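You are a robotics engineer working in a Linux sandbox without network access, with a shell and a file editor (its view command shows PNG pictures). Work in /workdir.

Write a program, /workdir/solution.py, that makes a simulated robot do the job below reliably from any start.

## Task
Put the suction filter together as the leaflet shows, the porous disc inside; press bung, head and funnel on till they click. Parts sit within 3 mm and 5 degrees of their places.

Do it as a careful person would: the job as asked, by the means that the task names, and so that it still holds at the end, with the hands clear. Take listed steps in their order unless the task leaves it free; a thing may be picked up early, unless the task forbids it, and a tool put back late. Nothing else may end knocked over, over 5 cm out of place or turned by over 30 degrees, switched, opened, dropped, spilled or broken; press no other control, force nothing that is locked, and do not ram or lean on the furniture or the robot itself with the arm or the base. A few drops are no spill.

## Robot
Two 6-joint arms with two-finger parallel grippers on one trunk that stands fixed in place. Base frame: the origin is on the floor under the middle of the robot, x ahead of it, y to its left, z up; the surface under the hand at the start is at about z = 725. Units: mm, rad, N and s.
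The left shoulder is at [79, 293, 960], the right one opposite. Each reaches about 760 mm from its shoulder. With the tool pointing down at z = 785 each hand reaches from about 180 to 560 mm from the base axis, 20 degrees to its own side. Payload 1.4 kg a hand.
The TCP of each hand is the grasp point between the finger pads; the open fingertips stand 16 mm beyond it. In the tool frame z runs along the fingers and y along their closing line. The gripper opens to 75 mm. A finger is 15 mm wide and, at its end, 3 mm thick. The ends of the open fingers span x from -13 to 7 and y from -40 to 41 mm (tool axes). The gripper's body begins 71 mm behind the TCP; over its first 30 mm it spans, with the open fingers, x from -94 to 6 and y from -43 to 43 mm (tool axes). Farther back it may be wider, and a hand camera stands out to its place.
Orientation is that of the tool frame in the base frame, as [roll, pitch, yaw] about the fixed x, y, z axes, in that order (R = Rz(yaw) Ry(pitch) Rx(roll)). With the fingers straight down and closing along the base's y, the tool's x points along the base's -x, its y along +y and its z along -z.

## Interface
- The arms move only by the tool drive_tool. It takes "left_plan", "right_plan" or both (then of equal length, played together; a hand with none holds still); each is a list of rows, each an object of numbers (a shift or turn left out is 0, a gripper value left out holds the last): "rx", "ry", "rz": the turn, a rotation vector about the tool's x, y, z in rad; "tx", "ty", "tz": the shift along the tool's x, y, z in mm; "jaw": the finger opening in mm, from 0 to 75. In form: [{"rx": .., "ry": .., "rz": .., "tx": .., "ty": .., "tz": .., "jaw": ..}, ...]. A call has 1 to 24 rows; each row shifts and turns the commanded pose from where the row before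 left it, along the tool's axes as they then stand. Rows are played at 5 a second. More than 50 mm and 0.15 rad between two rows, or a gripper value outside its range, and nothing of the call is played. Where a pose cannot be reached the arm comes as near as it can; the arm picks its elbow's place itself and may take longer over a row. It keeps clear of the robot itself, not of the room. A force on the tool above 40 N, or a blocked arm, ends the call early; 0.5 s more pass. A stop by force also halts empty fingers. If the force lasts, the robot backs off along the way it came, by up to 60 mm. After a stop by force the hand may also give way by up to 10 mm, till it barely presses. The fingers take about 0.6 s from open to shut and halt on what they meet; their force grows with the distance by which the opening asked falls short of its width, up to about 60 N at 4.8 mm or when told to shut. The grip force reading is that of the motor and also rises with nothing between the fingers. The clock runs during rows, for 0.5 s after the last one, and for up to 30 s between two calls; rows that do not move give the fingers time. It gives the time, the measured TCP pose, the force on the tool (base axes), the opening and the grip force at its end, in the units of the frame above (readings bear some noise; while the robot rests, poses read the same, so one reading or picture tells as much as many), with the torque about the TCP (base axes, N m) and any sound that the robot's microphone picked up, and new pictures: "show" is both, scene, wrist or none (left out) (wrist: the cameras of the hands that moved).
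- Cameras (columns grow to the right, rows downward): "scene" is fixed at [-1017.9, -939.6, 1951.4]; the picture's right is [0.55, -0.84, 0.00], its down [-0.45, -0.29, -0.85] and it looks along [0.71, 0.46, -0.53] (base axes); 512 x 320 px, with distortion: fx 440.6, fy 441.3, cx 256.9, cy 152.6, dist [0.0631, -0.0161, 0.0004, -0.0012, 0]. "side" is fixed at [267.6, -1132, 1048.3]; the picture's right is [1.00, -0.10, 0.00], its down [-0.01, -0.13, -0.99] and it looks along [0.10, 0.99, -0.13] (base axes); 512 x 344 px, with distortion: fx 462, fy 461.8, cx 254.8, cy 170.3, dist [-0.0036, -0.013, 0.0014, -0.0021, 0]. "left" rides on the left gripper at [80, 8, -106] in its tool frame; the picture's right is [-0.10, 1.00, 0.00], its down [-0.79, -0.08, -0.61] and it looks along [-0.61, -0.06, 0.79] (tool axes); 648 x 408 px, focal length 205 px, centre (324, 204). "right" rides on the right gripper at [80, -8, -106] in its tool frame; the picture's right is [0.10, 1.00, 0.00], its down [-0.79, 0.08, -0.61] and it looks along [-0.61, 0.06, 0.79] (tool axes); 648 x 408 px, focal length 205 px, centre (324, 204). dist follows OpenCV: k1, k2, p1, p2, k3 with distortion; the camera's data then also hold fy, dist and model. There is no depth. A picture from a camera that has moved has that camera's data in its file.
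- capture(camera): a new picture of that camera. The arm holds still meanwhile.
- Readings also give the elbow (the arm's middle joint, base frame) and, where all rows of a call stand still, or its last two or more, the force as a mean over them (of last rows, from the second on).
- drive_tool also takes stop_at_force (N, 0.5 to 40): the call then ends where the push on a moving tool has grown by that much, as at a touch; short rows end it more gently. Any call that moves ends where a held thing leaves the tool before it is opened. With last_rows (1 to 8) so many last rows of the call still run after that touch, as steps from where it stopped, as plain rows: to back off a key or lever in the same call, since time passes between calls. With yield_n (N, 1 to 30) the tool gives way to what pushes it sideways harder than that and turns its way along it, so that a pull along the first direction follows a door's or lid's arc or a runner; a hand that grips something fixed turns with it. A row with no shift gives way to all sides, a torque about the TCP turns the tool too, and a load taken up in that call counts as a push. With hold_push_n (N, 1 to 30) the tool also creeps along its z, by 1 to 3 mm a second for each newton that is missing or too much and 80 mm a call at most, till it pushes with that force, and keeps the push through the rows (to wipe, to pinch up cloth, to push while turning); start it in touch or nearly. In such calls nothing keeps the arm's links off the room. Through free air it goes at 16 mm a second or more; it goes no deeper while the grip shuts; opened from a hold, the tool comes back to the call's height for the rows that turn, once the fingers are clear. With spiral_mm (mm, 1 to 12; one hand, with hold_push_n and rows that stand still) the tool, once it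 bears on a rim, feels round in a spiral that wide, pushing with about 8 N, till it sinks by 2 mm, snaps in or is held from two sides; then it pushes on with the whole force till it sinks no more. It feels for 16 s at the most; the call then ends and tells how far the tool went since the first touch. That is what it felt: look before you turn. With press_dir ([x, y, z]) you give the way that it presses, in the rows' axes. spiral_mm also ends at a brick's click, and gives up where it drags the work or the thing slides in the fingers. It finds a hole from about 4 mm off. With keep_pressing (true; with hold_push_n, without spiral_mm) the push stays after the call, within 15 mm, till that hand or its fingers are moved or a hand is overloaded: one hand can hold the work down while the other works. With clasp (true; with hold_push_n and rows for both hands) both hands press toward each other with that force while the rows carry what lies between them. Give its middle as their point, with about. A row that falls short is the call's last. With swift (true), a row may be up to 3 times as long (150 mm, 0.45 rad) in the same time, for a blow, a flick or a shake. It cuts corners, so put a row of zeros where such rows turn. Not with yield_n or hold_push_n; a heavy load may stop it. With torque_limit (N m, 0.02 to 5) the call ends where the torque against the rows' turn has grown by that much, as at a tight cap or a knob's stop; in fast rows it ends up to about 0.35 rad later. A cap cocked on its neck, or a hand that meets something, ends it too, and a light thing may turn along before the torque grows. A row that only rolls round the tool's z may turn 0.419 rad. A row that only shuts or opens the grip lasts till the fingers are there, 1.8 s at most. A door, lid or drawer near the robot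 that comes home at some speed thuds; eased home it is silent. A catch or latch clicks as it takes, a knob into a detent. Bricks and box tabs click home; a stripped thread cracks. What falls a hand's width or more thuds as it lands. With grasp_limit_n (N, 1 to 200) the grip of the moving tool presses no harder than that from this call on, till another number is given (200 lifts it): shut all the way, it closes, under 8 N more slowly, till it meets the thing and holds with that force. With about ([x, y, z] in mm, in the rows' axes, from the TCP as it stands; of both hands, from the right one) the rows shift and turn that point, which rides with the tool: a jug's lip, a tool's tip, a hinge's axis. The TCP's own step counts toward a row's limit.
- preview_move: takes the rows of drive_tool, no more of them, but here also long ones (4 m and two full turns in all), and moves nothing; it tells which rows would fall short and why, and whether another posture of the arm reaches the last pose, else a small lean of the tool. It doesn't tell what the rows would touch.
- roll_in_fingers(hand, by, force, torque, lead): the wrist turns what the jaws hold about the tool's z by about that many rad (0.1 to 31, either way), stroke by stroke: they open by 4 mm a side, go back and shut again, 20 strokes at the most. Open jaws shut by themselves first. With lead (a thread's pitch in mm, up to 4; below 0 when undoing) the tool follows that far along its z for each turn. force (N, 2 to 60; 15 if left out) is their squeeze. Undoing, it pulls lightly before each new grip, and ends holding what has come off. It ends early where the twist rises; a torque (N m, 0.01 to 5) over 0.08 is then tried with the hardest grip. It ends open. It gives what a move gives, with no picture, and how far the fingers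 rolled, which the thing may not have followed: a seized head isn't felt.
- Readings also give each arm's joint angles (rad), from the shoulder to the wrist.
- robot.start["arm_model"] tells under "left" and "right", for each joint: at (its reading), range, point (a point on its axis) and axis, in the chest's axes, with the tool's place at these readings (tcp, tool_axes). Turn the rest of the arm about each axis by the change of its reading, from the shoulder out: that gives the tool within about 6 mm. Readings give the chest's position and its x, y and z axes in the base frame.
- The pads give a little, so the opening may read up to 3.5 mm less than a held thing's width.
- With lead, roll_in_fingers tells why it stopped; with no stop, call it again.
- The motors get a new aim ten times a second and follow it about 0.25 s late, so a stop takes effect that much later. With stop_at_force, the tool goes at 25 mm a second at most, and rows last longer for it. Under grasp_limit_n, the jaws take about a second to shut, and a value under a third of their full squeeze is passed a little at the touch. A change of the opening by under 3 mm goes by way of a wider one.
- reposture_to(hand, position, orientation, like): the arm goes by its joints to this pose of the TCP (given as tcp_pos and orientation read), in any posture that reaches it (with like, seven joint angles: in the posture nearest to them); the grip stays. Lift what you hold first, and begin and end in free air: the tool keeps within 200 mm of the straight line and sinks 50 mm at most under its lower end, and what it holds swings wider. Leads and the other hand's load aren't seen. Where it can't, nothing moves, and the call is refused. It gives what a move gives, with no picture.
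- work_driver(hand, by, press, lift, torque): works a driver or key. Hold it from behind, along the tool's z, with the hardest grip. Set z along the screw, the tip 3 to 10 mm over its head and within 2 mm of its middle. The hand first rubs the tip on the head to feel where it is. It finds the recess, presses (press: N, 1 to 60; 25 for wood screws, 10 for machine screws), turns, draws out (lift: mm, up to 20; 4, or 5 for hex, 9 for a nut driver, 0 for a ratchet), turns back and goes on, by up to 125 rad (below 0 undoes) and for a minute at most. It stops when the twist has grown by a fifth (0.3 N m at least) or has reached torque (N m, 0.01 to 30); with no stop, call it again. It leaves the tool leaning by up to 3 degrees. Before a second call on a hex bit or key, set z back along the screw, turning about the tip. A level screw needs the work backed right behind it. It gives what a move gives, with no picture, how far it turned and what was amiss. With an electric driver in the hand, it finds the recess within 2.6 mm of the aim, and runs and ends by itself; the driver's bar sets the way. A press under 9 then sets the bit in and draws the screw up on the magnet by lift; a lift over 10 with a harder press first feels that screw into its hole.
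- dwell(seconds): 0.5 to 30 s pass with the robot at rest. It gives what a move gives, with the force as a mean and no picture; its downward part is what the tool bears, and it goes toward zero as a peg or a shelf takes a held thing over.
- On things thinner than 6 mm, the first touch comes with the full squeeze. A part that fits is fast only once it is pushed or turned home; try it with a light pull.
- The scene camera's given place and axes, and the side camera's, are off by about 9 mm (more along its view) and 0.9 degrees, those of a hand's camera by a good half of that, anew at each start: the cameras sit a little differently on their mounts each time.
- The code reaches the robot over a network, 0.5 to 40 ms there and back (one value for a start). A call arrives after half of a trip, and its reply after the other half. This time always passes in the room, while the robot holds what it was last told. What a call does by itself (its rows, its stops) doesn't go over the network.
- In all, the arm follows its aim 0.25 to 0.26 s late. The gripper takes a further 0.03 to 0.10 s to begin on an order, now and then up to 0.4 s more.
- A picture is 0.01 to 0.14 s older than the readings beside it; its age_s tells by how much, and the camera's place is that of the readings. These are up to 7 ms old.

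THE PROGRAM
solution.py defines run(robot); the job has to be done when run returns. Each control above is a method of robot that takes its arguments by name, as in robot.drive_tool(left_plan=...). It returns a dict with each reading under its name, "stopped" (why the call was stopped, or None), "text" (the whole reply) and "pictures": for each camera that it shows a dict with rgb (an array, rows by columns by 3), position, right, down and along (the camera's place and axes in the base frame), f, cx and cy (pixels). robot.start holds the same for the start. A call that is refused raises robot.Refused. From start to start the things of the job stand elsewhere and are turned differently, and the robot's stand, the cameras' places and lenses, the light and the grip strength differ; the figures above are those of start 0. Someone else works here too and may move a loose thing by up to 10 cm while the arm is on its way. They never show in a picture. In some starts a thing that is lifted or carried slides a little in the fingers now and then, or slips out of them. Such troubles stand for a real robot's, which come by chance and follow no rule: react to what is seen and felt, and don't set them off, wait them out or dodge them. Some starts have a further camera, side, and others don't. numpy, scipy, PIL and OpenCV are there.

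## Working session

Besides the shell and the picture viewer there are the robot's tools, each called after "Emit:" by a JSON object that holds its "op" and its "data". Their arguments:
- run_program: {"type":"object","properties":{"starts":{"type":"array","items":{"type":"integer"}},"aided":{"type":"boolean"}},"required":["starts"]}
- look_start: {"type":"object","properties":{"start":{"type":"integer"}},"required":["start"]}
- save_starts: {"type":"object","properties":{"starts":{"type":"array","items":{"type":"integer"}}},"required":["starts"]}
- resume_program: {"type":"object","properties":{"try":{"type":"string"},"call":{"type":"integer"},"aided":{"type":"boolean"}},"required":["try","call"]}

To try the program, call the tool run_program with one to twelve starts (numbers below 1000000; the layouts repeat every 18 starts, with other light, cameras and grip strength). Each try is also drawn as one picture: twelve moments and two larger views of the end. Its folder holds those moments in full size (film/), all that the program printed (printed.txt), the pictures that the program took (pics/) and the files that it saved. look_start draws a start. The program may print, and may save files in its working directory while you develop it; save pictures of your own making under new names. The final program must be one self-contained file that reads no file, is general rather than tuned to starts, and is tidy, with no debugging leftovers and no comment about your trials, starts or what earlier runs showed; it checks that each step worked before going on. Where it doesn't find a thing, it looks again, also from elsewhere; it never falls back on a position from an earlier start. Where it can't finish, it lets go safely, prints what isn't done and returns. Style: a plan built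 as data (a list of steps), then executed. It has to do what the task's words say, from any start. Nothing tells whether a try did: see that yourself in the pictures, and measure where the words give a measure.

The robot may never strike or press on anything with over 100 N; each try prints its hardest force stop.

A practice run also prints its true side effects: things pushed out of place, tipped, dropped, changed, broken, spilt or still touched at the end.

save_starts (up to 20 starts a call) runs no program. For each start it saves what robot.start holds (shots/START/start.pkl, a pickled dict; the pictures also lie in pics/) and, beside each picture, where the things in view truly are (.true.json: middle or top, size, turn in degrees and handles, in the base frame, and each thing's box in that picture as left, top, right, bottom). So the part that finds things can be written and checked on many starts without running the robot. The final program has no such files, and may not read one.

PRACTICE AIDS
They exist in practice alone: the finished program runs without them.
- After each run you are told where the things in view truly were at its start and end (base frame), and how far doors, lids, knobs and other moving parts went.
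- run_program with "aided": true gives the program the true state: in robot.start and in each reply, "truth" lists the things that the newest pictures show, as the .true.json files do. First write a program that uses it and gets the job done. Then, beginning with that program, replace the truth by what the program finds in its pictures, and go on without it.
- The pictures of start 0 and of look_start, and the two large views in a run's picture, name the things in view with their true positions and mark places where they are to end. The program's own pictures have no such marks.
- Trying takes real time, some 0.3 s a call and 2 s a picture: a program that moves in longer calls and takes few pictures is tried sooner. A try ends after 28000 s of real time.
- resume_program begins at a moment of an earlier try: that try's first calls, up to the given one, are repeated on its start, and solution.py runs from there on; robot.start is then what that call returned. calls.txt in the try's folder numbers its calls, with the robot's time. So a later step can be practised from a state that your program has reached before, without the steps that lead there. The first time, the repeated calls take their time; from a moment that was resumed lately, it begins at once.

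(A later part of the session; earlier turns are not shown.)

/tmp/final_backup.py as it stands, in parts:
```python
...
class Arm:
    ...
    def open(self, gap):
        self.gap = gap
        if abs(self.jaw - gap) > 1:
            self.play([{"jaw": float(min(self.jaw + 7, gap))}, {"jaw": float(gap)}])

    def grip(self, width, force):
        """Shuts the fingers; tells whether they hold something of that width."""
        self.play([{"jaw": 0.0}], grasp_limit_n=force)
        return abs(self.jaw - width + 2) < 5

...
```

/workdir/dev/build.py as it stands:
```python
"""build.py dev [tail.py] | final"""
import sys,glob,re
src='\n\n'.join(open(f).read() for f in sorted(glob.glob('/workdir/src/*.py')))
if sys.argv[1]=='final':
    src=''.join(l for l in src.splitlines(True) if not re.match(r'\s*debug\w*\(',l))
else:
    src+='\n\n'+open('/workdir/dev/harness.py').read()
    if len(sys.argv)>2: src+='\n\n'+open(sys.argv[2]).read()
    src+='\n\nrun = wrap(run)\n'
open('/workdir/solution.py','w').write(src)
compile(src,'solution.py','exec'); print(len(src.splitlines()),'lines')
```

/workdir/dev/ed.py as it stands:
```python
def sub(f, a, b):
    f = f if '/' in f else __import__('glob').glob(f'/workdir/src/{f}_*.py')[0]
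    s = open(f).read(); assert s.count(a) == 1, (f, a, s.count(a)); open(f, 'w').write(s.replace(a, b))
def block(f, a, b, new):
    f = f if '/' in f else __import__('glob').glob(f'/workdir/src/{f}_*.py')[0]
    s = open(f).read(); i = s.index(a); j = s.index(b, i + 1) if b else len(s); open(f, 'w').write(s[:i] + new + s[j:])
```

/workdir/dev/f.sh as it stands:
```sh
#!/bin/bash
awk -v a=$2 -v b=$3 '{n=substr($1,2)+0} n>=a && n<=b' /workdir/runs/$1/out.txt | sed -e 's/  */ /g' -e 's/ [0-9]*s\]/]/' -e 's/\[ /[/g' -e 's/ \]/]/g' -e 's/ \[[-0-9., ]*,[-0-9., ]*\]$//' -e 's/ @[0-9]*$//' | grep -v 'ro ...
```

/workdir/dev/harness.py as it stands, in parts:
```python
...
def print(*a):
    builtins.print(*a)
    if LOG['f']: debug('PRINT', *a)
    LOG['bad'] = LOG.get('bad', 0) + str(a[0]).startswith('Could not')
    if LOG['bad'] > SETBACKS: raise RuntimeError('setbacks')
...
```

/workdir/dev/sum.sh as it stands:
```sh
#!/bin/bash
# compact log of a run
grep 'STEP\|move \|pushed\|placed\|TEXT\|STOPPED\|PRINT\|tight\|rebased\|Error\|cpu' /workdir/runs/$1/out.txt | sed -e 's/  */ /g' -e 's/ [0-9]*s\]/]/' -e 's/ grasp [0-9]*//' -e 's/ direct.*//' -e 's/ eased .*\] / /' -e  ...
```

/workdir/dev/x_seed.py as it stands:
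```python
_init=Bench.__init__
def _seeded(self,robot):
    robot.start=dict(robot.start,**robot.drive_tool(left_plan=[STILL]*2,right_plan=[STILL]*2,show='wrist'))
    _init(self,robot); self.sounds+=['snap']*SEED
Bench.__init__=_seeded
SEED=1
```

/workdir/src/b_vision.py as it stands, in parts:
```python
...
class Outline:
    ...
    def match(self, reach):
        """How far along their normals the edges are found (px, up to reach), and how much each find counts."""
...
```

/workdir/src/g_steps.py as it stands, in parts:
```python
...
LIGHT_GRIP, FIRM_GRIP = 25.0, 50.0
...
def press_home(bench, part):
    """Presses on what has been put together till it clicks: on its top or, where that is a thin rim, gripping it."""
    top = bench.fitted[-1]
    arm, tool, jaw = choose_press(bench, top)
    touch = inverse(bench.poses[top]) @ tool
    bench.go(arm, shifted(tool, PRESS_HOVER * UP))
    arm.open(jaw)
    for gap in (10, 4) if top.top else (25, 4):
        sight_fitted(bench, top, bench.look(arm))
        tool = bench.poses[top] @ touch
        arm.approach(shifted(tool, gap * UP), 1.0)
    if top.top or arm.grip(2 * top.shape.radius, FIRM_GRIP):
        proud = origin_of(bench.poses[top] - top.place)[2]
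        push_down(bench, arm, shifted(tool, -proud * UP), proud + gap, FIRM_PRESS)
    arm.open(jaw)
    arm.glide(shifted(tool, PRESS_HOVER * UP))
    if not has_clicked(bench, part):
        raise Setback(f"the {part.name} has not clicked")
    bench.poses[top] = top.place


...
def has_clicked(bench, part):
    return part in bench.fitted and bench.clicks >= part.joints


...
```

```bash
cd /workdir && python dev/build.py dev dev/x_seed.py; sed -n 138,150p runs/040_start6040/calls.txt | cut -c1-150; cat dev/resurvey.py; (time python dev/resurvey.py 040 037) 2>&1 | tail -40 | cut -c1-200
```

```text
1834 lines
138 247.7 s drive_tool
139 249.9 s drive_tool
140 250.8 s drive_tool
141 252.9 s preview_move
142 256.2 s drive_tool
143 256.3 s preview_move
144 260.4 s drive_tool
145 261.4 s drive_tool
146 262.3 s drive_tool
147 264.2 s preview_move
148 265.4 s drive_tool
149 266.3 s drive_tool
150 268.3 s preview_move
from off import *
import re as RE
from lidv import it
def one(run):
    L=[]
    for i,x in enumerate(it('../runs/'+run)):
        L.append(x)
        if i>=22: break
    class R: start=L[0][2]
    Q={h:[r for n,k,r in L[1:] if h in r['pictures']] for h in ('left','right')}
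    def play(s,rows,**k):
        if k.get('show'): s.note(Q[s.name].pop(0))
    Arm.play=play; Bench.go=lambda *a:None
    b=Bench(R); survey(b,FOOT); sc={}
    import off
    off.debug=lambda *a: sc.__setitem__(a[1],a[2]) if a[0]=='detected' else None
    b.recognise(); txt=open(f'../runs/{run}/out.txt').read(); out=[]
    for p in PARTS:
        m=RE.search(r'\] found '+p.name+r' \[(.*?)\]',txt)
        d=norm(p.shape.middle(b.poses[p])-np.array(m[1].split(),float)) if m and p in b.poses else -1
        out.append((sc[p.name],d))
    return run,np.array(out)
if __name__=='__main__':
    from multiprocessing import Pool
    cv2.setNumThreads(1)
    runs=[os.path.basename(r) for p in sys.argv[1:] for r in sorted(glob.glob(f'/workdir/runs/{p}*'))]
    with Pool(2) as p: R=p.map(one,runs)
    A=np.array([r[1] for r in R]); print([p.name for p in PARTS],'min',A[:,:,0].min(0),'med',np.median(A[:,:,0],0),'maxd',A[:,:,1].max(0))
    for r,a in R:
        if (a[:,1]<0).any() or a[:,1].max()>3: print(r,a.T)
multiprocessing.pool.RemoteTraceback: 
"""
Traceback (most recent call last):
  File "/workdir/dev/resurvey.py", line 6, in one
    for i,x in enumerate(it('../runs/'+run)):
               ~~~~~~~~~^^^^^^^^^^^^^^^^^^^^
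  File "/workdir/dev/lidv.py", line 4, in it
    f=open(d+'/log.pkl','rb')
FileNotFoundError: [Errno 2] No such file or directory: '../runs/040_start6151/log.pkl'
"""

The above exception was the direct cause of the following exception:

Traceback (most recent call last):
  File "/workdir/dev/resurvey.py", line 27, in <module>
    with Pool(2) as p: R=p.map(one,runs)
                         ~~~~~^^^^^^^^^^
FileNotFoundError: [Errno 2] No such file or directory: '../runs/040_start6151/log.pkl'

real	0m0.488s
user	0m0.365s
sys	0m0.070s
```

```bash
cd /workdir/dev && (time python resurvey.py 040 037) 2>&1 | tail -40 | cut -c1-200; df -h /workdir | tail -1
```

```text
['bung', 'lid', 'head', 'funnel', 'disc'] min [0.77 0.83 0.77 0.68 0.71] med [0.89 0.91 0.88 0.84 0.78] maxd [0.2  0.22 0.28 0.13 0.2 ]
037_start5007 [[ 0.92  0.9   0.87  0.77  0.82]
 [-1.   -1.   -1.   -1.   -1.  ]]

real	2m53.182s
user	5m26.227s
sys	0m3.063s
/dev/vda        252G   16G   67G  19% /
```

Emit:
{"op": "resume_program", "data": {"try": "040_start6040", "call": 146}}

```text
start 6040: the program ran to its end; ended at 687 s after 243 calls; force stops 0; side effects: none; picture: runs/041_start6040/film.png
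truly, at the start (base frame, mm): porous disc middle [389.0, 355.0, 735.0], turned 149.0 degrees; funnel lid middle [431.0, -41.0, 747.0], turned 69.0 degrees; rubber bung middle [336.0, 224.0, 744.0], turned 102.0 degrees; filter head middle [331.0, -156.0, 753.0], turned -64.0 degrees; filter funnel middle [511.0, 324.0, 770.0], turned 106.0 degrees; filter set board middle [480.0, 90.0, 743.0], turned -90.0 degrees; suction foot middle [507.0, 90.0, 762.0], turned -90.0 degrees
truly, at the end (base frame, mm): porous disc middle [505.0, 91.0, 832.0], turned 80.0 degrees; funnel lid middle [505.0, 91.0, 908.0], turned 81.0 degrees; rubber bung middle [505.0, 90.0, 790.0], turned 10.0 degrees; filter head middle [506.0, 90.0, 804.0], turned -177.0 degrees; filter funnel middle [505.0, 91.0, 864.0], turned 87.0 degrees; folded teal t-shirt middle [474.0, -469.0, 754.0], turned -89.0 degrees; folded teal t-shirt middle [491.0, -464.0, 734.0], turned -91.0 degrees
truly, parts that move: brown sample box left front ear turns from 90 (shut) to 0 (open) degrees: 0 at the start, 0 to 0 on the way, 0 at the end; brown sample box front wall turns from 90 (shut) to 0 (open) degrees: -0 at the start, -0 to -0 on the way, -0 at the end; brown sample box left side turns from 90 (shut) to 0 (open) degrees: 0 at the start, 0 to 0 on the way, 0 at the end
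The suction filter is put together.
```

```bash
cd /workdir && dev/sum.sh 041_start6040 120 | head -40; python dev/build.py dev
```

```text
[1] STEP find the foot 1
[23] STEP put the bung into the foot 1
[28] placed 0.97 [ 0.67 -0.37 -0.55] bung [26.01 -0.86 63.84] tilt 0.0 [-0.01 -0.02] 
[28] STEP put the head into the bung 1
[28] move head 0 lean -30.0 costs inf 10.8 inf
[28] move head 0 lean -30.0 costs inf 11.1 inf
[28] move head 1 lean 82.0 costs 9.6 inf 23.4
[58] pushed 0.4 1
[61] STEP put the head into the bung 2
[66] move head 0 lean 25.0 costs 3.5 3.3 6.9
[114] snap
[115] pushed 0.1 2
[118] placed 0.77 [0.12 0.49 0.11] head [25.99 0.78 79.87] tilt 0.6 [0.02 0.6 ] 
[118] STEP lay the disc into the head 1
[118] move disc 0 lean 25.0 costs 2.3 4.1 6.4
[159] pushed 2.7 2
[162] placed 0.85 [ 0.15 -0.05 0.17] disc [ 26. 0.38 107.46] tilt 0.2 [-0.15 0.17] 
[162] STEP put the funnel on the head 1
[162] move funnel 0 lean 25.0 costs 1.5 3.4 4.9
[182] rebased [ 7.66 3.95 -4.37] [-2.26 0.72 -0.3 ]
[199] snap
[199] pushed -0.5 3
[202] placed 0.81 [-0.07 0.22 -0.13] funnel [ 25.33 0.77 139.19] tilt 0.9 [-0.52 0.68] 
[202] STEP put the lid on the funnel 1
[202] move lid 0 lean 30.0 costs 2.3 4.6 6.9
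[238] pushed 1.4 3
[241] placed 1.00 [-1.27 0.47 0.86] lid [ 23.75 0.13 182.99] tilt 0.5 [-0.45 0.3 ] 
[241] STEP take the hands away 1
[243] PRINT The suction filter is put together.
[243] cpu 39.62731138
1826 lines
```

Emit:
{"op": "run_program", "data": {"starts": [8002,8008,8015,8016,8031,8045,8100,8119,8138,8158,8179,8198]}}

```text
start 8002: the program ran to its end; ended at 400 s after 226 calls; force stops 0; side effects: none; picture: runs/042_start8002/film.png
truly, at the start (base frame, mm): porous disc middle [389.0, 355.0, 735.0], turned 149.0 degrees; funnel lid middle [431.0, -41.0, 747.0], turned 69.0 degrees; rubber bung middle [336.0, 224.0, 744.0], turned 102.0 degrees; filter head middle [331.0, -156.0, 753.0], turned -64.0 degrees; filter funnel middle [511.0, 324.0, 770.0], turned 107.0 degrees; suction foot middle [507.0, 90.0, 762.0], turned -90.0 degrees; filter set board middle [480.0, 90.0, 743.0], turned -90.0 degrees
truly, at the end (base frame, mm): porous disc middle [505.0, 90.0, 833.0], turned 68.0 degrees; funnel lid middle [505.0, 90.0, 908.0], turned 80.0 degrees; rubber bung middle [505.0, 90.0, 790.0], turned 10.0 degrees; filter head middle [505.0, 90.0, 805.0], turned -25.0 degrees; filter funnel middle [505.0, 90.0, 865.0], turned 77.0 degrees; folded teal t-shirt middle [474.0, -469.0, 754.0], turned -89.0 degrees; folded teal t-shirt middle [491.0, -464.0, 734.0], turned -91.0 degrees
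The suction filter is put together.

start 8008: the program ran to its end; ended at 488 s after 289 calls; force stops 0; side effects: none; picture: runs/042_start8008/film.png
truly, at the start (base frame, mm): porous disc middle [396.0, 94.0, 735.0], turned 117.0 degrees; funnel lid middle [389.0, -87.0, 739.0], turned -175.0 degrees; rubber bung middle [464.0, -86.0, 747.0], turned 9.0 degrees; filter head middle [377.0, -304.0, 753.0], turned 161.0 degrees; filter funnel middle [560.0, 134.0, 770.0], turned 47.0 degrees; filter set board middle [530.0, -60.0, 743.0], turned -90.0 degrees; suction foot middle [557.0, -60.0, 762.0], turned -90.0 degrees
truly, at the end (base frame, mm): porous disc middle [556.0, -61.0, 832.0], turned 124.0 degrees; funnel lid middle [555.0, -61.0, 908.0], turned -166.0 degrees; rubber bung middle [555.0, -60.0, 790.0], turned -1.0 degrees; filter head middle [556.0, -60.0, 804.0], turned 161.0 degrees; filter funnel middle [556.0, -61.0, 864.0], turned 28.0 degrees; folded teal t-shirt middle [524.0, -619.0, 754.0], turned -89.0 degrees; folded teal t-shirt middle [541.0, -614.0, 734.0], turned -91.0 degrees
The suction filter is put together.

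start 8015: the program ran to its end; ended at 505 s after 300 calls; force stops 0; side effects: none; picture: runs/042_start8015/film.png
truly, at the start (base frame, mm): porous disc middle [406.0, 99.0, 739.0], turned 175.0 degrees; funnel lid middle [387.0, -61.0, 747.0], turned 180.0 degrees; rubber bung middle [623.0, 267.0, 744.0], turned -80.0 degrees; filter head middle [551.0, -162.0, 761.0], turned 34.0 degrees; filter funnel middle [412.0, 250.0, 770.0], turned -13.0 degrees; folded teal t-shirt middle [474.0, -519.0, 754.0], turned -89.0 degrees; suction foot middle [507.0, 40.0, 762.0], turned -90.0 degrees; filter set board middle [480.0, 40.0, 743.0], turned -90.0 degrees; folded teal t-shirt middle [491.0, -514.0, 734.0], turned -91.0 degrees
truly, at the end (base frame, mm): porous disc middle [505.0, 40.0, 833.0], turned -177.0 degrees; funnel lid middle [506.0, 41.0, 908.0], turned -161.0 degrees; rubber bung middle [505.0, 40.0, 790.0], turned -117.0 degrees; filter head middle [506.0, 40.0, 805.0], turned 24.0 degrees; filter funnel middle [506.0, 40.0, 865.0], turned -34.0 degrees; folded teal t-shirt middle [474.0, -519.0, 754.0], turned -89.0 degrees; folded teal t-shirt middle [491.0, -514.0, 734.0], turned -91.0 degrees
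truly, parts that move: brown sample box left lid wing turns from 90 (shut) to 0 (open) degrees: 0 at the start, 0 to 0 on the way, 0 at the end; brown sample box left back ear turns from 90 (shut) to 0 (open) degrees: 0 at the start, 0 to 0 on the way, 0 at the end; brown sample box left front ear turns from 90 (shut) to 0 (open) degrees: 0 at the start, 0 to 0 on the way, 0 at the end
The suction filter is put together.

start 8016: the program ran to its end; ended at 428 s after 261 calls; force stops 0; side effects: none; picture: runs/042_start8016/film.png
truly, at the start (base frame, mm): porous disc middle [473.0, 53.0, 739.0], turned -68.0 degrees; funnel lid middle [392.0, -204.0, 747.0], turned 120.0 degrees; rubber bung middle [510.0, 159.0, 747.0], turned 134.0 degrees; filter head middle [402.0, -84.0, 761.0], turned -141.0 degrees; filter funnel middle [314.0, 87.0, 762.0], turned 153.0 degrees; filter set board middle [480.0, -60.0, 743.0], turned -90.0 degrees; suction foot middle [507.0, -60.0, 762.0], turned -90.0 degrees
truly, at the end (base frame, mm): porous disc middle [506.0, -60.0, 832.0], turned -69.0 degrees; funnel lid middle [506.0, -60.0, 907.0], turned 131.0 degrees; rubber bung middle [505.0, -60.0, 790.0], turned 114.0 degrees; filter head middle [506.0, -60.0, 804.0], turned -150.0 degrees; filter funnel middle [506.0, -60.0, 864.0], turned 123.0 degrees; folded teal t-shirt middle [474.0, -619.0, 754.0], turned -89.0 degrees; folded teal t-shirt middle [491.0, -614.0, 734.0], turned -91.0 degrees
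The suction filter is put together.

start 8031: the program ran to its end; ended at 492 s after 301 calls; force stops 0; side effects: none; picture: runs/042_start8031/film.png
truly, at the start (base frame, mm): porous disc middle [233.0, 133.0, 731.0], turned 70.0 degrees; funnel lid middle [315.0, -282.0, 747.0], turned 150.0 degrees; rubber bung middle [400.0, 55.0, 747.0], turned 158.0 degrees; filter head middle [455.0, -230.0, 761.0], turned -164.0 degrees; filter funnel middle [226.0, -75.0, 762.0], turned 8.0 degrees; suction foot middle [407.0, -60.0, 762.0], turned -90.0 degrees; filter set board middle [380.0, -60.0, 743.0], turned -90.0 degrees; suction filter leaflet middle [658.0, -128.0, 858.0], turned -87.0 degrees; folded teal t-shirt middle [374.0, -619.0, 754.0], turned -89.0 degrees
truly, at the end (base frame, mm): porous disc middle [406.0, -59.0, 833.0], turned -39.0 degrees; funnel lid middle [406.0, -60.0, 908.0], turned 141.0 degrees; rubber bung middle [405.0, -60.0, 790.0], turned 139.0 degrees; filter head middle [405.0, -60.0, 805.0], turned -74.0 degrees; filter funnel middle [406.0, -60.0, 864.0], turned -41.0 degrees; folded teal t-shirt middle [374.0, -619.0, 754.0], turned -89.0 degrees; folded teal t-shirt middle [391.0, -614.0, 734.0], turned -91.0 degrees; suction foot middle [407.0, -60.0, 762.0], turned -90.0 degrees; filter set board middle [380.0, -60.0, 743.0], turned -90.0 degrees
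Could not lay the disc into the head this time: the disc does not sit right.
The suction filter is put together.

start 8045: the program ran to its end; ended at 494 s after 298 calls; force stops 0; side effects: none; picture: runs/042_start8045/film.png
truly, at the start (base frame, mm): porous disc middle [517.0, -17.0, 731.0], turned -144.0 degrees; funnel lid middle [376.0, -270.0, 745.0], turned 96.0 degrees; rubber bung middle [229.0, 96.0, 746.0], turned -100.0 degrees; filter head middle [255.0, -74.0, 753.0], turned -134.0 degrees; filter funnel middle [450.0, 181.0, 770.0], turned 78.0 degrees; suction foot middle [407.0, -10.0, 762.0], turned -90.0 degrees; filter set board middle [380.0, -10.0, 743.0], turned -90.0 degrees; suction filter leaflet middle [651.0, 28.0, 858.0], turned -91.0 degrees
truly, at the end (base frame, mm): porous disc middle [405.0, -9.0, 832.0], turned -125.0 degrees; funnel lid middle [406.0, -9.0, 908.0], turned 173.0 degrees; rubber bung middle [405.0, -10.0, 790.0], turned -143.0 degrees; filter head middle [406.0, -10.0, 804.0], turned -174.0 degrees; filter funnel middle [406.0, -9.0, 864.0], turned 65.0 degrees; folded teal t-shirt middle [374.0, -569.0, 754.0], turned -89.0 degrees; folded teal t-shirt middle [391.0, -564.0, 734.0], turned -91.0 degrees
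Could not put the bung into the foot this time: the left arm was stopped (stopped in row 21 (left hand): the held thing left the tool; the commanded pose is now the measured one).
The suction filter is put together.

start 8100: the program ran to its end; ended at 497 s after 305 calls; force stops 0; side effects: none; picture: runs/042_start8100/film.png
truly, at the start (base frame, mm): porous disc middle [286.0, -27.0, 731.0], turned 170.0 degrees; funnel lid middle [364.0, -186.0, 747.0], turned 78.0 degrees; rubber bung middle [484.0, 229.0, 747.0], turned -126.0 degrees; filter head middle [535.0, -143.0, 761.0], turned 152.0 degrees; filter funnel middle [299.0, 176.0, 768.0], turned 101.0 degrees; folded teal t-shirt middle [424.0, -519.0, 754.0], turned -89.0 degrees; suction foot middle [457.0, 40.0, 762.0], turned -90.0 degrees; filter set board middle [430.0, 40.0, 743.0], turned -90.0 degrees; folded teal t-shirt middle [441.0, -514.0, 734.0], turned -91.0 degrees
truly, at the end (base frame, mm): funnel lid middle [457.0, 40.0, 908.0], turned 69.0 degrees; rubber bung middle [455.0, 40.0, 790.0], turned -148.0 degrees; filter head middle [456.0, 40.0, 804.0], turned -168.0 degrees; filter funnel middle [456.0, 40.0, 864.0], turned 151.0 degrees; folded teal t-shirt middle [424.0, -519.0, 754.0], turned -89.0 degrees; folded teal t-shirt middle [441.0, -514.0, 734.0], turned -91.0 degrees
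truly, parts that move: brown sample box left lid wing turns from 90 (shut) to 0 (open) degrees: 0 at the start, 0 to 0 on the way, 0 at the end; brown sample box left back ear turns from 90 (shut) to 0 (open) degrees: 0 at the start, 0 to 0 on the way, 0 at the end
Could not press the funnel on till it clicks this time: the funnel has not clicked.
The suction filter is put together.

start 8119: the program ran to its end; ended at 393 s after 246 calls; force stops 0; side effects: none; picture: runs/042_start8119/film.png
truly, at the start (base frame, mm): porous disc middle [515.0, 267.0, 731.0], turned 90.0 degrees; funnel lid middle [323.0, -108.0, 747.0], turned 50.0 degrees; rubber bung middle [354.0, 148.0, 747.0], turned 89.0 degrees; filter head middle [351.0, -259.0, 761.0], turned -160.0 degrees; filter funnel middle [561.0, 29.0, 768.0], turned 2.0 degrees; suction foot middle [457.0, -10.0, 762.0], turned -90.0 degrees; filter set board middle [430.0, -10.0, 743.0], turned -90.0 degrees
truly, at the end (base frame, mm): porous disc middle [456.0, -11.0, 832.0], turned 108.0 degrees; funnel lid middle [455.0, -11.0, 908.0], turned 42.0 degrees; rubber bung middle [455.0, -10.0, 790.0], turned 79.0 degrees; filter head middle [456.0, -10.0, 804.0], turned -149.0 degrees; filter funnel middle [455.0, -11.0, 864.0], turned -17.0 degrees; folded teal t-shirt middle [424.0, -569.0, 754.0], turned -89.0 degrees; folded teal t-shirt middle [441.0, -564.0, 734.0], turned -91.0 degrees
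The suction filter is put together.

start 8138: the program ran to its end; ended at 425 s after 250 calls; force stops 0; side effects: none; picture: runs/042_start8138/film.png
truly, at the start (base frame, mm): porous disc middle [226.0, 34.0, 731.0], turned -64.0 degrees; funnel lid middle [249.0, -237.0, 744.0], turned 54.0 degrees; rubber bung middle [477.0, 237.0, 739.0], turned -180.0 degrees; filter head middle [468.0, 83.0, 761.0], turned -137.0 degrees; filter funnel middle [274.0, -123.0, 770.0], turned 62.0 degrees; suction foot middle [407.0, -60.0, 762.0], turned -90.0 degrees; filter set board middle [380.0, -60.0, 743.0], turned -90.0 degrees; suction filter leaflet middle [665.0, 24.0, 858.0], turned -90.0 degrees
truly, at the end (base frame, mm): funnel lid middle [406.0, -60.0, 908.0], turned -6.0 degrees; rubber bung middle [405.0, -60.0, 790.0], turned 148.0 degrees; filter head middle [405.0, -60.0, 804.0], turned -148.0 degrees; filter funnel middle [406.0, -60.0, 864.0], turned 33.0 degrees; folded teal t-shirt middle [374.0, -619.0, 754.0], turned -89.0 degrees; folded teal t-shirt middle [391.0, -614.0, 734.0], turned -91.0 degrees; suction foot middle [407.0, -60.0, 762.0], turned -90.0 degrees; filter set board middle [380.0, -60.0, 743.0], turned -90.0 degrees
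The suction filter is put together.

start 8158: the program ran to its end; ended at 447 s after 268 calls; force stops 0; side effects: none; picture: runs/042_start8158/film.png
truly, at the start (base frame, mm): porous disc middle [479.0, 214.0, 739.0], turned -143.0 degrees; funnel lid middle [249.0, 118.0, 744.0], turned -87.0 degrees; rubber bung middle [276.0, 4.0, 747.0], turned -167.0 degrees; filter head middle [429.0, -197.0, 761.0], turned 31.0 degrees; filter funnel middle [364.0, 260.0, 767.0], turned -132.0 degrees; suction foot middle [407.0, -10.0, 762.0], turned -90.0 degrees; filter set board middle [380.0, -10.0, 743.0], turned -90.0 degrees; suction filter leaflet middle [655.0, -74.0, 858.0], turned -80.0 degrees
truly, at the end (base frame, mm): porous disc middle [406.0, -10.0, 832.0], turned -172.0 degrees; funnel lid middle [405.0, -9.0, 908.0], turned 153.0 degrees; rubber bung middle [405.0, -10.0, 790.0], turned 164.0 degrees; filter head middle [405.0, -10.0, 804.0], turned 11.0 degrees; filter funnel middle [405.0, -9.0, 864.0], turned 159.0 degrees; folded teal t-shirt middle [374.0, -569.0, 754.0], turned -89.0 degrees; folded teal t-shirt middle [391.0, -564.0, 734.0], turned -91.0 degrees
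The suction filter is put together.

start 8179: the program ran to its end; ended at 504 s after 301 calls; force stops 0; side effects: none; picture: runs/042_start8179/film.png
truly, at the start (base frame, mm): porous disc middle [340.0, 194.0, 739.0], turned -103.0 degrees; funnel lid middle [301.0, 49.0, 744.0], turned -63.0 degrees; rubber bung middle [574.0, 196.0, 744.0], turned 126.0 degrees; filter head middle [352.0, -203.0, 761.0], turned 9.0 degrees; filter funnel middle [357.0, 314.0, 767.0], turned -33.0 degrees; filter set board middle [430.0, 40.0, 743.0], turned -90.0 degrees; suction foot middle [457.0, 40.0, 762.0], turned -90.0 degrees
truly, at the end (base frame, mm): porous disc middle [456.0, 41.0, 833.0], turned -63.0 degrees; funnel lid middle [455.0, 41.0, 908.0], turned -3.0 degrees; rubber bung middle [455.0, 40.0, 790.0], turned 114.0 degrees; filter head middle [455.0, 40.0, 805.0], turned 8.0 degrees; filter funnel middle [455.0, 40.0, 864.0], turned -104.0 degrees; folded teal t-shirt middle [424.0, -519.0, 754.0], turned -89.0 degrees; folded teal t-shirt middle [441.0, -514.0, 734.0], turned -91.0 degrees
The suction filter is put together.

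start 8198: the program ran to its end; ended at 575 s after 342 calls; force stops 0; side effects: none; picture: runs/042_start8198/film.png
truly, at the start (base frame, mm): porous disc middle [311.0, -16.0, 738.0], turned 105.0 degrees; funnel lid middle [441.0, -204.0, 747.0], turned -141.0 degrees; rubber bung middle [299.0, 127.0, 743.0], turned 156.0 degrees; filter head middle [284.0, -199.0, 753.0], turned -158.0 degrees; filter funnel middle [450.0, 330.0, 762.0], turned -64.0 degrees; suction foot middle [457.0, 40.0, 762.0], turned -90.0 degrees; filter set board middle [430.0, 40.0, 743.0], turned -90.0 degrees; suction filter leaflet middle [721.0, 107.0, 858.0], turned -100.0 degrees
truly, at the end (base frame, mm): porous disc middle [456.0, 39.0, 832.0], turned -144.0 degrees; funnel lid middle [441.0, -204.0, 747.0], turned -141.0 degrees; rubber bung middle [456.0, 40.0, 789.0], turned -163.0 degrees; filter head middle [456.0, 40.0, 804.0], turned -174.0 degrees; filter funnel middle [457.0, 39.0, 864.0], turned -94.0 degrees; folded teal t-shirt middle [424.0, -519.0, 754.0], turned -89.0 degrees; folded teal t-shirt middle [441.0, -514.0, 734.0], turned -91.0 degrees
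Could not put the head into the bung this time: the right arm was stopped (stopped in row 17 (right hand): the held thing left the tool; the commanded pose is now the measured one).
Could not press the funnel on till it clicks this time: the funnel has not clicked.
Could not press the funnel on till it clicks this time: the funnel has not clicked.
Could not press the funnel on till it clicks this time: the funnel has not clicked.
Could not press the funnel on till it clicks this time: the funnel has not clicked.
Not done: press the funnel on till it clicks; put the lid on the funnel; press the filter straight.
```

```bash
cd /workdir && dev/sum.sh 042_start8198 150; echo; dev/sum.sh 042_start8100 150 | tail -32; dev/sum.sh 042_start8031 150 | tail -32
```

```text
[0] STEP find the foot 1
[22] STEP put the bung into the foot 1
[22] move bung 0 lean 15.0 costs 3.0 3.7 6.7
[66] pushed 7.0 0
[69] placed 0.93 [ 0.14 -0.41 1.42] bung [25.64 -0.54 65.85] tilt 0.4 [-0. 0.36] 
[69] STEP press the bung on till it clicks 1
[80] snap
[80] pushed 1.9 1
[81] STEP put the head into the bung 1
[81] move head 1 lean 25.0 costs 2.3 3.7 5.9
[99] STOPPED stopped in row 17 (right hand): the held thing left the tool; the commanded pose is now the measured one
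[99] PRINT Could not put the head into the bung this time: the right arm was stopped (stopped in row 17 (right hand): the held thing left the tool; th
[99] STEP put the head into the bung 2
[103] rebased [-10.81 -0.14 5.06] [ 1.72 -1.1 0.54]
[107] move head 1 lean 25.0 costs 1.4 3.6 5.1
[156] snap
[157] pushed -2.2 2
[160] placed 0.93 [ 0.16 -0.09 -0.01] head [25.3 0.59 79.93] tilt 0.4 [-0.07 0.41] 
[160] STEP lay the disc into the head 1
[160] move disc 0 lean 20.0 costs 3.3 3.6 6.8
[202] pushed 3.5 2
[205] placed 0.87 [-0.44 0.42 0.27] disc [ 25.08 0.53 107.35] tilt 0.3 [-0.27 0.22] 
[205] STEP put the funnel on the head 1
[205] move funnel 0 lean 25.0 costs 1.3 2.8 4.0
[241] snap, pop
[244] snap
[245] pop
[245] pushed 0.7 2
[248] placed 0.84 [ 0.56 -0.33 -0.64] funnel [ 26.11 0.06 138.67] tilt 0.6 [ 0.47 -0.3 ] 
[248] STEP press the funnel on till it clicks 1
[260] snap
[270] pop
[270] pushed 2.1 2
[272] PRINT Could not press the funnel on till it clicks this time: the funnel has not clicked.
[272] STEP press the funnel on till it clicks 2
[274] rebased [ 0.61 -1.99 9.13] [ 3.08 -1.96 0.41]
[281] snap
[287] pop
[288] snap
[292] pop
[292] pushed 3.2 2
[294] PRINT Could not press the funnel on till it clicks this time: the funnel has not clicked.
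[294] STEP press the funnel on till it clicks 3
[305] snap
[315] pop
[316] pushed 0.4 2
[318] PRINT Could not press the funnel on till it clicks this time: the funnel has not clicked.
[318] STEP press the funnel on till it clicks 4
[327] snap
[333] pop
[334] snap
[337] pop
[338] pushed 0.9 2
[340] PRINT Could not press the funnel on till it clicks this time: the funnel has not clicked.
[340] STEP take the hands away 1
[342] PRINT Not done: press the funnel on till it clicks; put the lid on the funnel; press the filter straight.
[342] cpu 46.840044784

[132] STEP lay the disc into the head 1
[132] move disc 0 lean 25.0 costs 3.5 3.7 7.1
[166] pushed 1.8 2
[169] placed 0.69 [-0.31 -0.57 -0.53] disc [ 25.13 -1.11 106.42] tilt 0.3 [0.15 0.22] 
[169] STEP put the funnel on the head 1
[169] move funnel 0 lean 20.0 costs 2.0 2.9 4.9
[207] snap, pop
[208] snap
[209] pop
[209] pushed -0.6 2
[212] placed 0.77 [ 0.56 -0.18 -1.15] funnel [ 25.84 0.23 138.19] tilt 0.2 [ 0.18 -0.08] 
[212] STEP press the funnel on till it clicks 1
[226] snap
[229] pop
[230] snap
[238] pop
[238] pushed 0.3 2
[240] PRINT Could not press the funnel on till it clicks this time: the funnel has not clicked.
[240] STEP press the funnel on till it clicks 2
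[253] snap
[256] pop
[258] snap
[262] pop
[262] pushed 4.7 2
[263] snap
[264] STEP put the lid on the funnel 1
[264] move lid 1 lean 35.0 costs 2.3 5.6 7.9
[300] pushed 0.8 3
[303] placed 1.14 [ 0.11 -0.07 0.33] lid [ 25.99 0.44 182.5 ] tilt 0.6 [ 0.51 -0.25] 
[303] STEP take the hands away 1
[305] PRINT The suction filter is put together.
[305] cpu 31.329593094
[64] pushed 5.1 0
[67] placed 0.94 [-0.63 -0.1 2.11] bung [24.72 -0.24 66.74] tilt 0.3 [ 0.27 -0.01] 
[67] STEP press the bung on till it clicks 1
[81] snap
[82] pushed 0.3 1
[83] STEP put the head into the bung 1
[83] move head 1 lean 15.0 costs 1.8 2.0 3.8
[125] snap
[126] pushed 0.7 2
[129] placed 0.90 [0.85 1.43 1.01] head [25.09 0.01 80.37] tilt 0.1 [-0.08 -0.06] 
[129] STEP lay the disc into the head 1
[129] move disc 0 lean -20.0 costs 3.0 9.1 12.1
[168] pushed 2.9 2
[177] placed 0.90 [2.58 1.05 1.48] disc [ 28.61 1.12 108.72] tilt 13.5 [-11.02 -7.54] 
[177] PRINT Could not lay the disc into the head this time: the disc does not sit right.
[177] STEP lay the disc into the head 2
[180] placed 0.91 [2.66 0.98 1.55] disc [ 28.74 1.03 108.75] tilt 13.8 [-11.85 -6.83] 
[180] move disc 1 lean 15.0 costs 3.2 2.6 5.8
[211] pushed 0.6 2
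[214] placed 0.96 [-0.15 -0.07 0.48] disc [ 25.61 0.26 107.99] tilt 0.3 [ 0.22 -0.19] 
[214] STEP put the funnel on the head 1
[214] move funnel 1 lean -10.0 costs 2.3 5.8 8.1
[251] snap
[252] pushed -0.8 3
[259] placed 0.87 [ 1.91 1.09 -2.5 ] funnel [ 27.42 1.72 136.98] tilt 4.3 [3.41 2.57] 
[259] STEP put the lid on the funnel 1
[260] move lid 1 lean 15.0 costs 2.1 2.6 4.8
[296] pushed 1.4 3
[299] placed 1.15 [-0.41 -0.57 0.55] lid [ 25.56 -0.47 182.97] tilt 0.6 [ 0.61 -0.11] 
[299] STEP take the hands away 1
[301] PRINT The suction filter is put together.
[301] cpu 33.728271553
```

```bash
cd /workdir && dev/f.sh 042_start8198 232 295 | cut -c1-190 | grep -v 'check\|miss'
```

```text
[236] push 6.0 [1.14 -0.5 6.36] [-0.1 0.01 0.86]
[237] push 4.5 [0.15 0.24 3.27] [-0.62 0.37 0.39]
[238] push 3.0 [0.56 -0.25 2.16] [-0.94 0.54 0.64]
[239] push 1.5 [0.46 -0.64 1.55] [-0.89 0.39 2.2]
[241] TEXT heard: snap, pop
[241] push -1.5 [0.04 0.1 0.11] [0.47 -0.32 7.27]
[242] push -3.5 [0.26 0.31 -0.71] [-2.62 1.42 8.63]
[243] push -5.5 [-0.04 0.31 -1.01] [-1.83 0.86 10.19]
[244] TEXT heard: snap
[244] push -7.5 [-0.86 0.11 -1.08] [-0.45 -0.25 14.59]
[245] TEXT heard: pop
[245] pushed 0.7 eased [0.95 0.72 0.13] [-4.53 1.58 2.64] 2
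[248] base head [25.54 0.4 79.51] tilt 0.0 [-0. 0.] 
[248] STEP press the funnel on till it clicks 1
[252] base funnel [25.91 -0.21 138.92] tilt 0.0 [0. 0.] 
[257] base funnel [25.89 -0.31 138.87] tilt 0.0 [0. 0.] 
[260] TEXT heard: snap
[260] gripped 54.7 56.6 47.3 [-3.39 2.16 0.24]
[261] push 2.0 [0.58 -0.85 2.94] [-1.07 1.3 3.34]
[263] push -1.5 [0.28 0.38 2.27] [-2.72 1.82 7.33]
[264] push -3.5 [0.48 0.39 1.67] [-1.71 0.9 9.75]
[265] push -5.5 [0.67 0.81 1.22] [-2.71 1.79 12.22]
[266] push -7.5 [0.16 0.6 0.81] [-2.88 1.84 14.89]
[267] push -9.5 [0.16 0.92 0.33] [-2.25 1.43 18.22]
[268] push -11.5 [0.06 1.02 0.23] [-2.72 1.88 19.13]
[269] push -13.5 [-0.45 1.54 -0.83] [-0.88 0.74 23.01]
[270] TEXT heard: pop
[270] pushed 2.1 eased [1.78 -0.72 2.77] [-3.88 2.72 2.18] 2
[272] PRINT Could not press the funnel on till it clicks this time: the funnel has not clicked.
[272] STEP press the funnel on till it clicks 2
[274] rebased [0.61 -1.99 9.13] [3.08 -1.96 0.41]
[275] base funnel [26.47 -0.03 138.89] tilt 0.0 [0. -0.] 
[278] base funnel [26.2 -0.14 139.18] tilt 0.0 [0. 0.] 
[281] TEXT heard: snap
[281] gripped 54.7 56.6 45.3 [0.72 -0.51 0.37]
[282] push 2.3 [-0.52 -0.53 4.46] [-0.92 1.08 0.36]
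[284] push -1.2 [-1.23 -0.62 3.28] [-1.97 1.75 4.99]
[285] push -3.2 [-1.13 0.29 2.9] [1.98 -0.68 9.69]
[286] push -5.2 [-1.33 0.4 2.3] [-3.4 2.24 8.87]
[287] TEXT heard: pop
[287] push -7.2 [-1.42 -0.1 1.98] [-3.15 2.17 9.83]
[288] TEXT heard: snap
[288] push -9.2 [-1.43 0.82 1.82] [0.48 0.11 16.03]
[289] push -11.2 [-2.25 0.32 1.47] [0.73 0.27 17.49]
[290] push -13.2 [-2.35 -0.08 0.98] [-2.31 2.27 17.6]
[291] push -15.2 [-2.65 -0.17 0.18] [-1.1 1.63 23.84]
[292] TEXT heard: pop
[292] pushed 3.2 eased [-0.05 -0.7 3.85] [-0.56 0.43 0.59] 2
[294] PRINT Could not press the funnel on till it clicks this time: the funnel has not clicked.
[294] STEP press the funnel on till it clicks 3
```

```bash
cd /workdir && dev/f.sh 042_start8100 198 264 | cut -c1-190 | grep -v 'check\|miss'
```

```text
[198] held funnel [27.81 -0.61 149.73] tilt 0.5 [0.1 0.47] 
[198] base head [25.66 0.55 79.48] tilt 0.0 [0. 0.] 
[200] push 6.0 [0.4 -0.11 7.45] [0.32 -0.04 0.73]
[201] push 4.5 [0.6 -0.61 6.57] [-0.06 0.27 0.85]
[202] push 3.0 [-0.38 0.3 3.15] [1.33 -0.59 0.41]
[203] push 1.5 [0.13 0.62 2.02] [-1.43 0.71 0.22]
[205] push -1.5 [0.03 -0.2 0.43] [-1.02 0.39 0.96]
[206] push -3.0 [0.53 0.11 -0.07] [-1.3 0.2 3.37]
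[207] TEXT heard: snap, pop
[207] push -4.5 [-0.27 0.1 -1.05] [-1.59 0.5 6.11]
[208] TEXT heard: snap
[208] push -6.5 [-0.16 0.31 -1.39] [-3.74 1.83 6.97]
[209] TEXT heard: pop
[209] pushed -0.6 eased [-0.28 -1.03 -0.17] [-0.15 0.15 0.94] 2
[212] base head [25.28 0.41 79.54] tilt 0.0 [-0. 0.] 
[212] STEP press the funnel on till it clicks 1
[216] base funnel [25.29 -0.57 138.26] tilt 0.0 [0. -0.] 
[221] base funnel [25.59 -0.05 138.41] tilt 0.0 [0. -0.] 
[226] TEXT heard: snap
[226] gripped 54.9 56.6 47.0 [-0.66 -0.03 0.48]
[227] push 1.5 [-0.34 -0.09 1.31] [-3.23 2.05 0.06]
[229] TEXT heard: pop
[229] push -1.5 [-1.14 0.32 0.36] [2.07 -1.71 6.92]
[230] TEXT heard: snap
[230] push -3.5 [-0.63 0.73 0.02] [-2.19 0.94 5.92]
[231] push -5.5 [-0.83 0.83 -0.05] [1.29 -1.04 10.68]
[232] push -7.5 [-0.12 1.66 -0.48] [-0.43 -0.63 11.11]
[233] push -9.5 [-0.42 1.76 -0.95] [0.32 -0.83 15.45]
[234] push -11.5 [-0.62 1.25 -1.15] [-2.85 1.73 13.95]
[235] push -13.5 [-0.82 1.55 -1.58] [-0.18 -0.01 19.02]
[236] push -15.5 [-0.42 1.76 -2.07] [-2.73 1.35 18.18]
[237] push -17.5 [-0.62 1.25 -2.49] [-2.25 1.4 22.2]
[238] TEXT heard: pop
[238] pushed 0.3 eased [1.46 0.25 0.65] [-2.6 1.63 1.66] 2
[240] PRINT Could not press the funnel on till it clicks this time: the funnel has not clicked.
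[240] STEP press the funnel on till it clicks 2
[243] base funnel [25.62 -1.03 138.91] tilt 0.0 [0. -0.] 
[248] base funnel [26.04 -0.05 139.21] tilt 0.0 [0. -0.] 
[253] TEXT heard: snap
[253] gripped 54.9 56.6 46.2 [-1.44 0.47 0.93]
[254] push 2.3 [2.71 -1.78 5.21] [2.23 -1.73 6.25]
[256] TEXT heard: pop
[256] push -1.7 [1.53 -0.77 3.83] [1.76 -1.43 9.97]
[257] push -3.7 [1.41 -1.8 3.77] [-1.61 1.18 8.74]
[258] TEXT heard: snap
[258] push -5.7 [1.21 -1.91 3.47] [0.08 0.12 14.35]
[259] push -7.7 [0.72 -1.09 2.84] [0.48 0.05 17.11]
[260] push -9.7 [1.13 -0.27 2.45] [-0.65 0.56 18.6]
[261] push -11.7 [0.73 -0.58 2.11] [0.41 -0.22 20.81]
[262] TEXT heard: pop
[262] pushed 4.7 eased [3.01 -1.58 5.31] [-2.93 1.5 0.75] 2
[263] TEXT heard: snap
[264] STEP put the lid on the funnel 1
[264] move lid 1 lean 35.0 grasp 13 costs 2.3 5.6 7.9 direct [7.98 7.94]
```

```bash
cd /workdir && cat > dev/pops.py <<'EOF'
import glob,re,sys,collections
C=collections.Counter()
for p in sys.argv[1:]:
  for r in sorted(glob.glob(f'/workdir/runs/{p}*')):
    try: L=open(r+'/out.txt').read().splitlines()
    except: continue
    by=collections.defaultdict(list)
    for l in L:
        m=re.match(r'\[(\d+)[^\]]*\]\s*(.*)',l)
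        if m: by[int(m[1])].append(m[2])
    step='';last=''
    for n in sorted(by):
        t=' | '.join(by[n]); h=re.search(r'heard: ([a-z, ]*)',t)
        snd=re.findall('snap|pop',h[1]) if h else []
        ph='ease' if ('pushed' in t and 'push ' not in t) else 'push' if 'push ' in t else 'grip' if 'gripped' in t else 'open' if last and n==last+1 else 'other'
        if 'pushed' in t: last=n
        if snd or ph=='ease': C[step,ph,','.join(snd)]+=1
        m=re.search(r'STEP (.*?) \d',t)
        if m: step=m[1][:22]
for k in sorted(C): print(k,C[k])
EOF
python dev/pops.py 027 028 030 031 034 035 036 037 040 042
```

```text
('lay the disc into the ', 'ease', '') 93
('lay the disc into the ', 'ease', 'snap') 1
('lay the disc into the ', 'open', 'pop') 1
('lay the disc into the ', 'push', 'pop') 10
('lay the disc into the ', 'push', 'snap') 6
('press the bung on till', 'ease', '') 67
('press the bung on till', 'push', 'snap') 100
('press the funnel on ti', 'ease', '') 5
('press the funnel on ti', 'ease', 'pop') 4
('press the funnel on ti', 'ease', 'snap') 8
('press the funnel on ti', 'grip', 'snap') 6
('press the funnel on ti', 'open', 'snap') 1
('press the funnel on ti', 'push', 'pop') 6
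('press the funnel on ti', 'push', 'snap') 10
('press the head on till', 'ease', '') 11
('press the head on till', 'push', 'snap') 11
('put the bung into the ', 'ease', '') 186
('put the bung into the ', 'push', 'snap') 7
('put the funnel on the ', 'ease', '') 76
('put the funnel on the ', 'ease', 'pop') 15
('put the funnel on the ', 'ease', 'snap') 2
('put the funnel on the ', 'open', 'pop') 2
('put the funnel on the ', 'open', 'snap') 8
('put the funnel on the ', 'push', 'pop') 9
('put the funnel on the ', 'push', 'snap') 106
('put the funnel on the ', 'push', 'snap,pop') 39
('put the funnel on the ', 'push', 'snap,snap') 2
('put the head into the ', 'ease', '') 104
('put the head into the ', 'ease', 'pop') 7
('put the head into the ', 'open', 'pop') 2
('put the head into the ', 'open', 'snap') 2
('put the head into the ', 'push', 'snap') 105
('put the lid on the fun', 'ease', '') 5
('put the lid on the fun', 'ease', 'snap') 1
('put the lid on the fun', 'other', 'snap') 1
('put the lid on the fun', 'push', 'pop') 8
('put the lid on the fun', 'push', 'snap') 1
```

```bash
cd /workdir && cat > /tmp/e2.py <<'EOF'
from ed import *
sub('g', """    if top.top or arm.grip(2 * top.shape.radius, FIRM_GRIP):
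""", """    if top.top or (arm.grip(2 * top.shape.radius, FIRM_GRIP) and not has_clicked(bench, top)):
""")
EOF
PYTHONPATH=dev python /tmp/e2.py; python dev/build.py dev
```

```text
1826 lines
```

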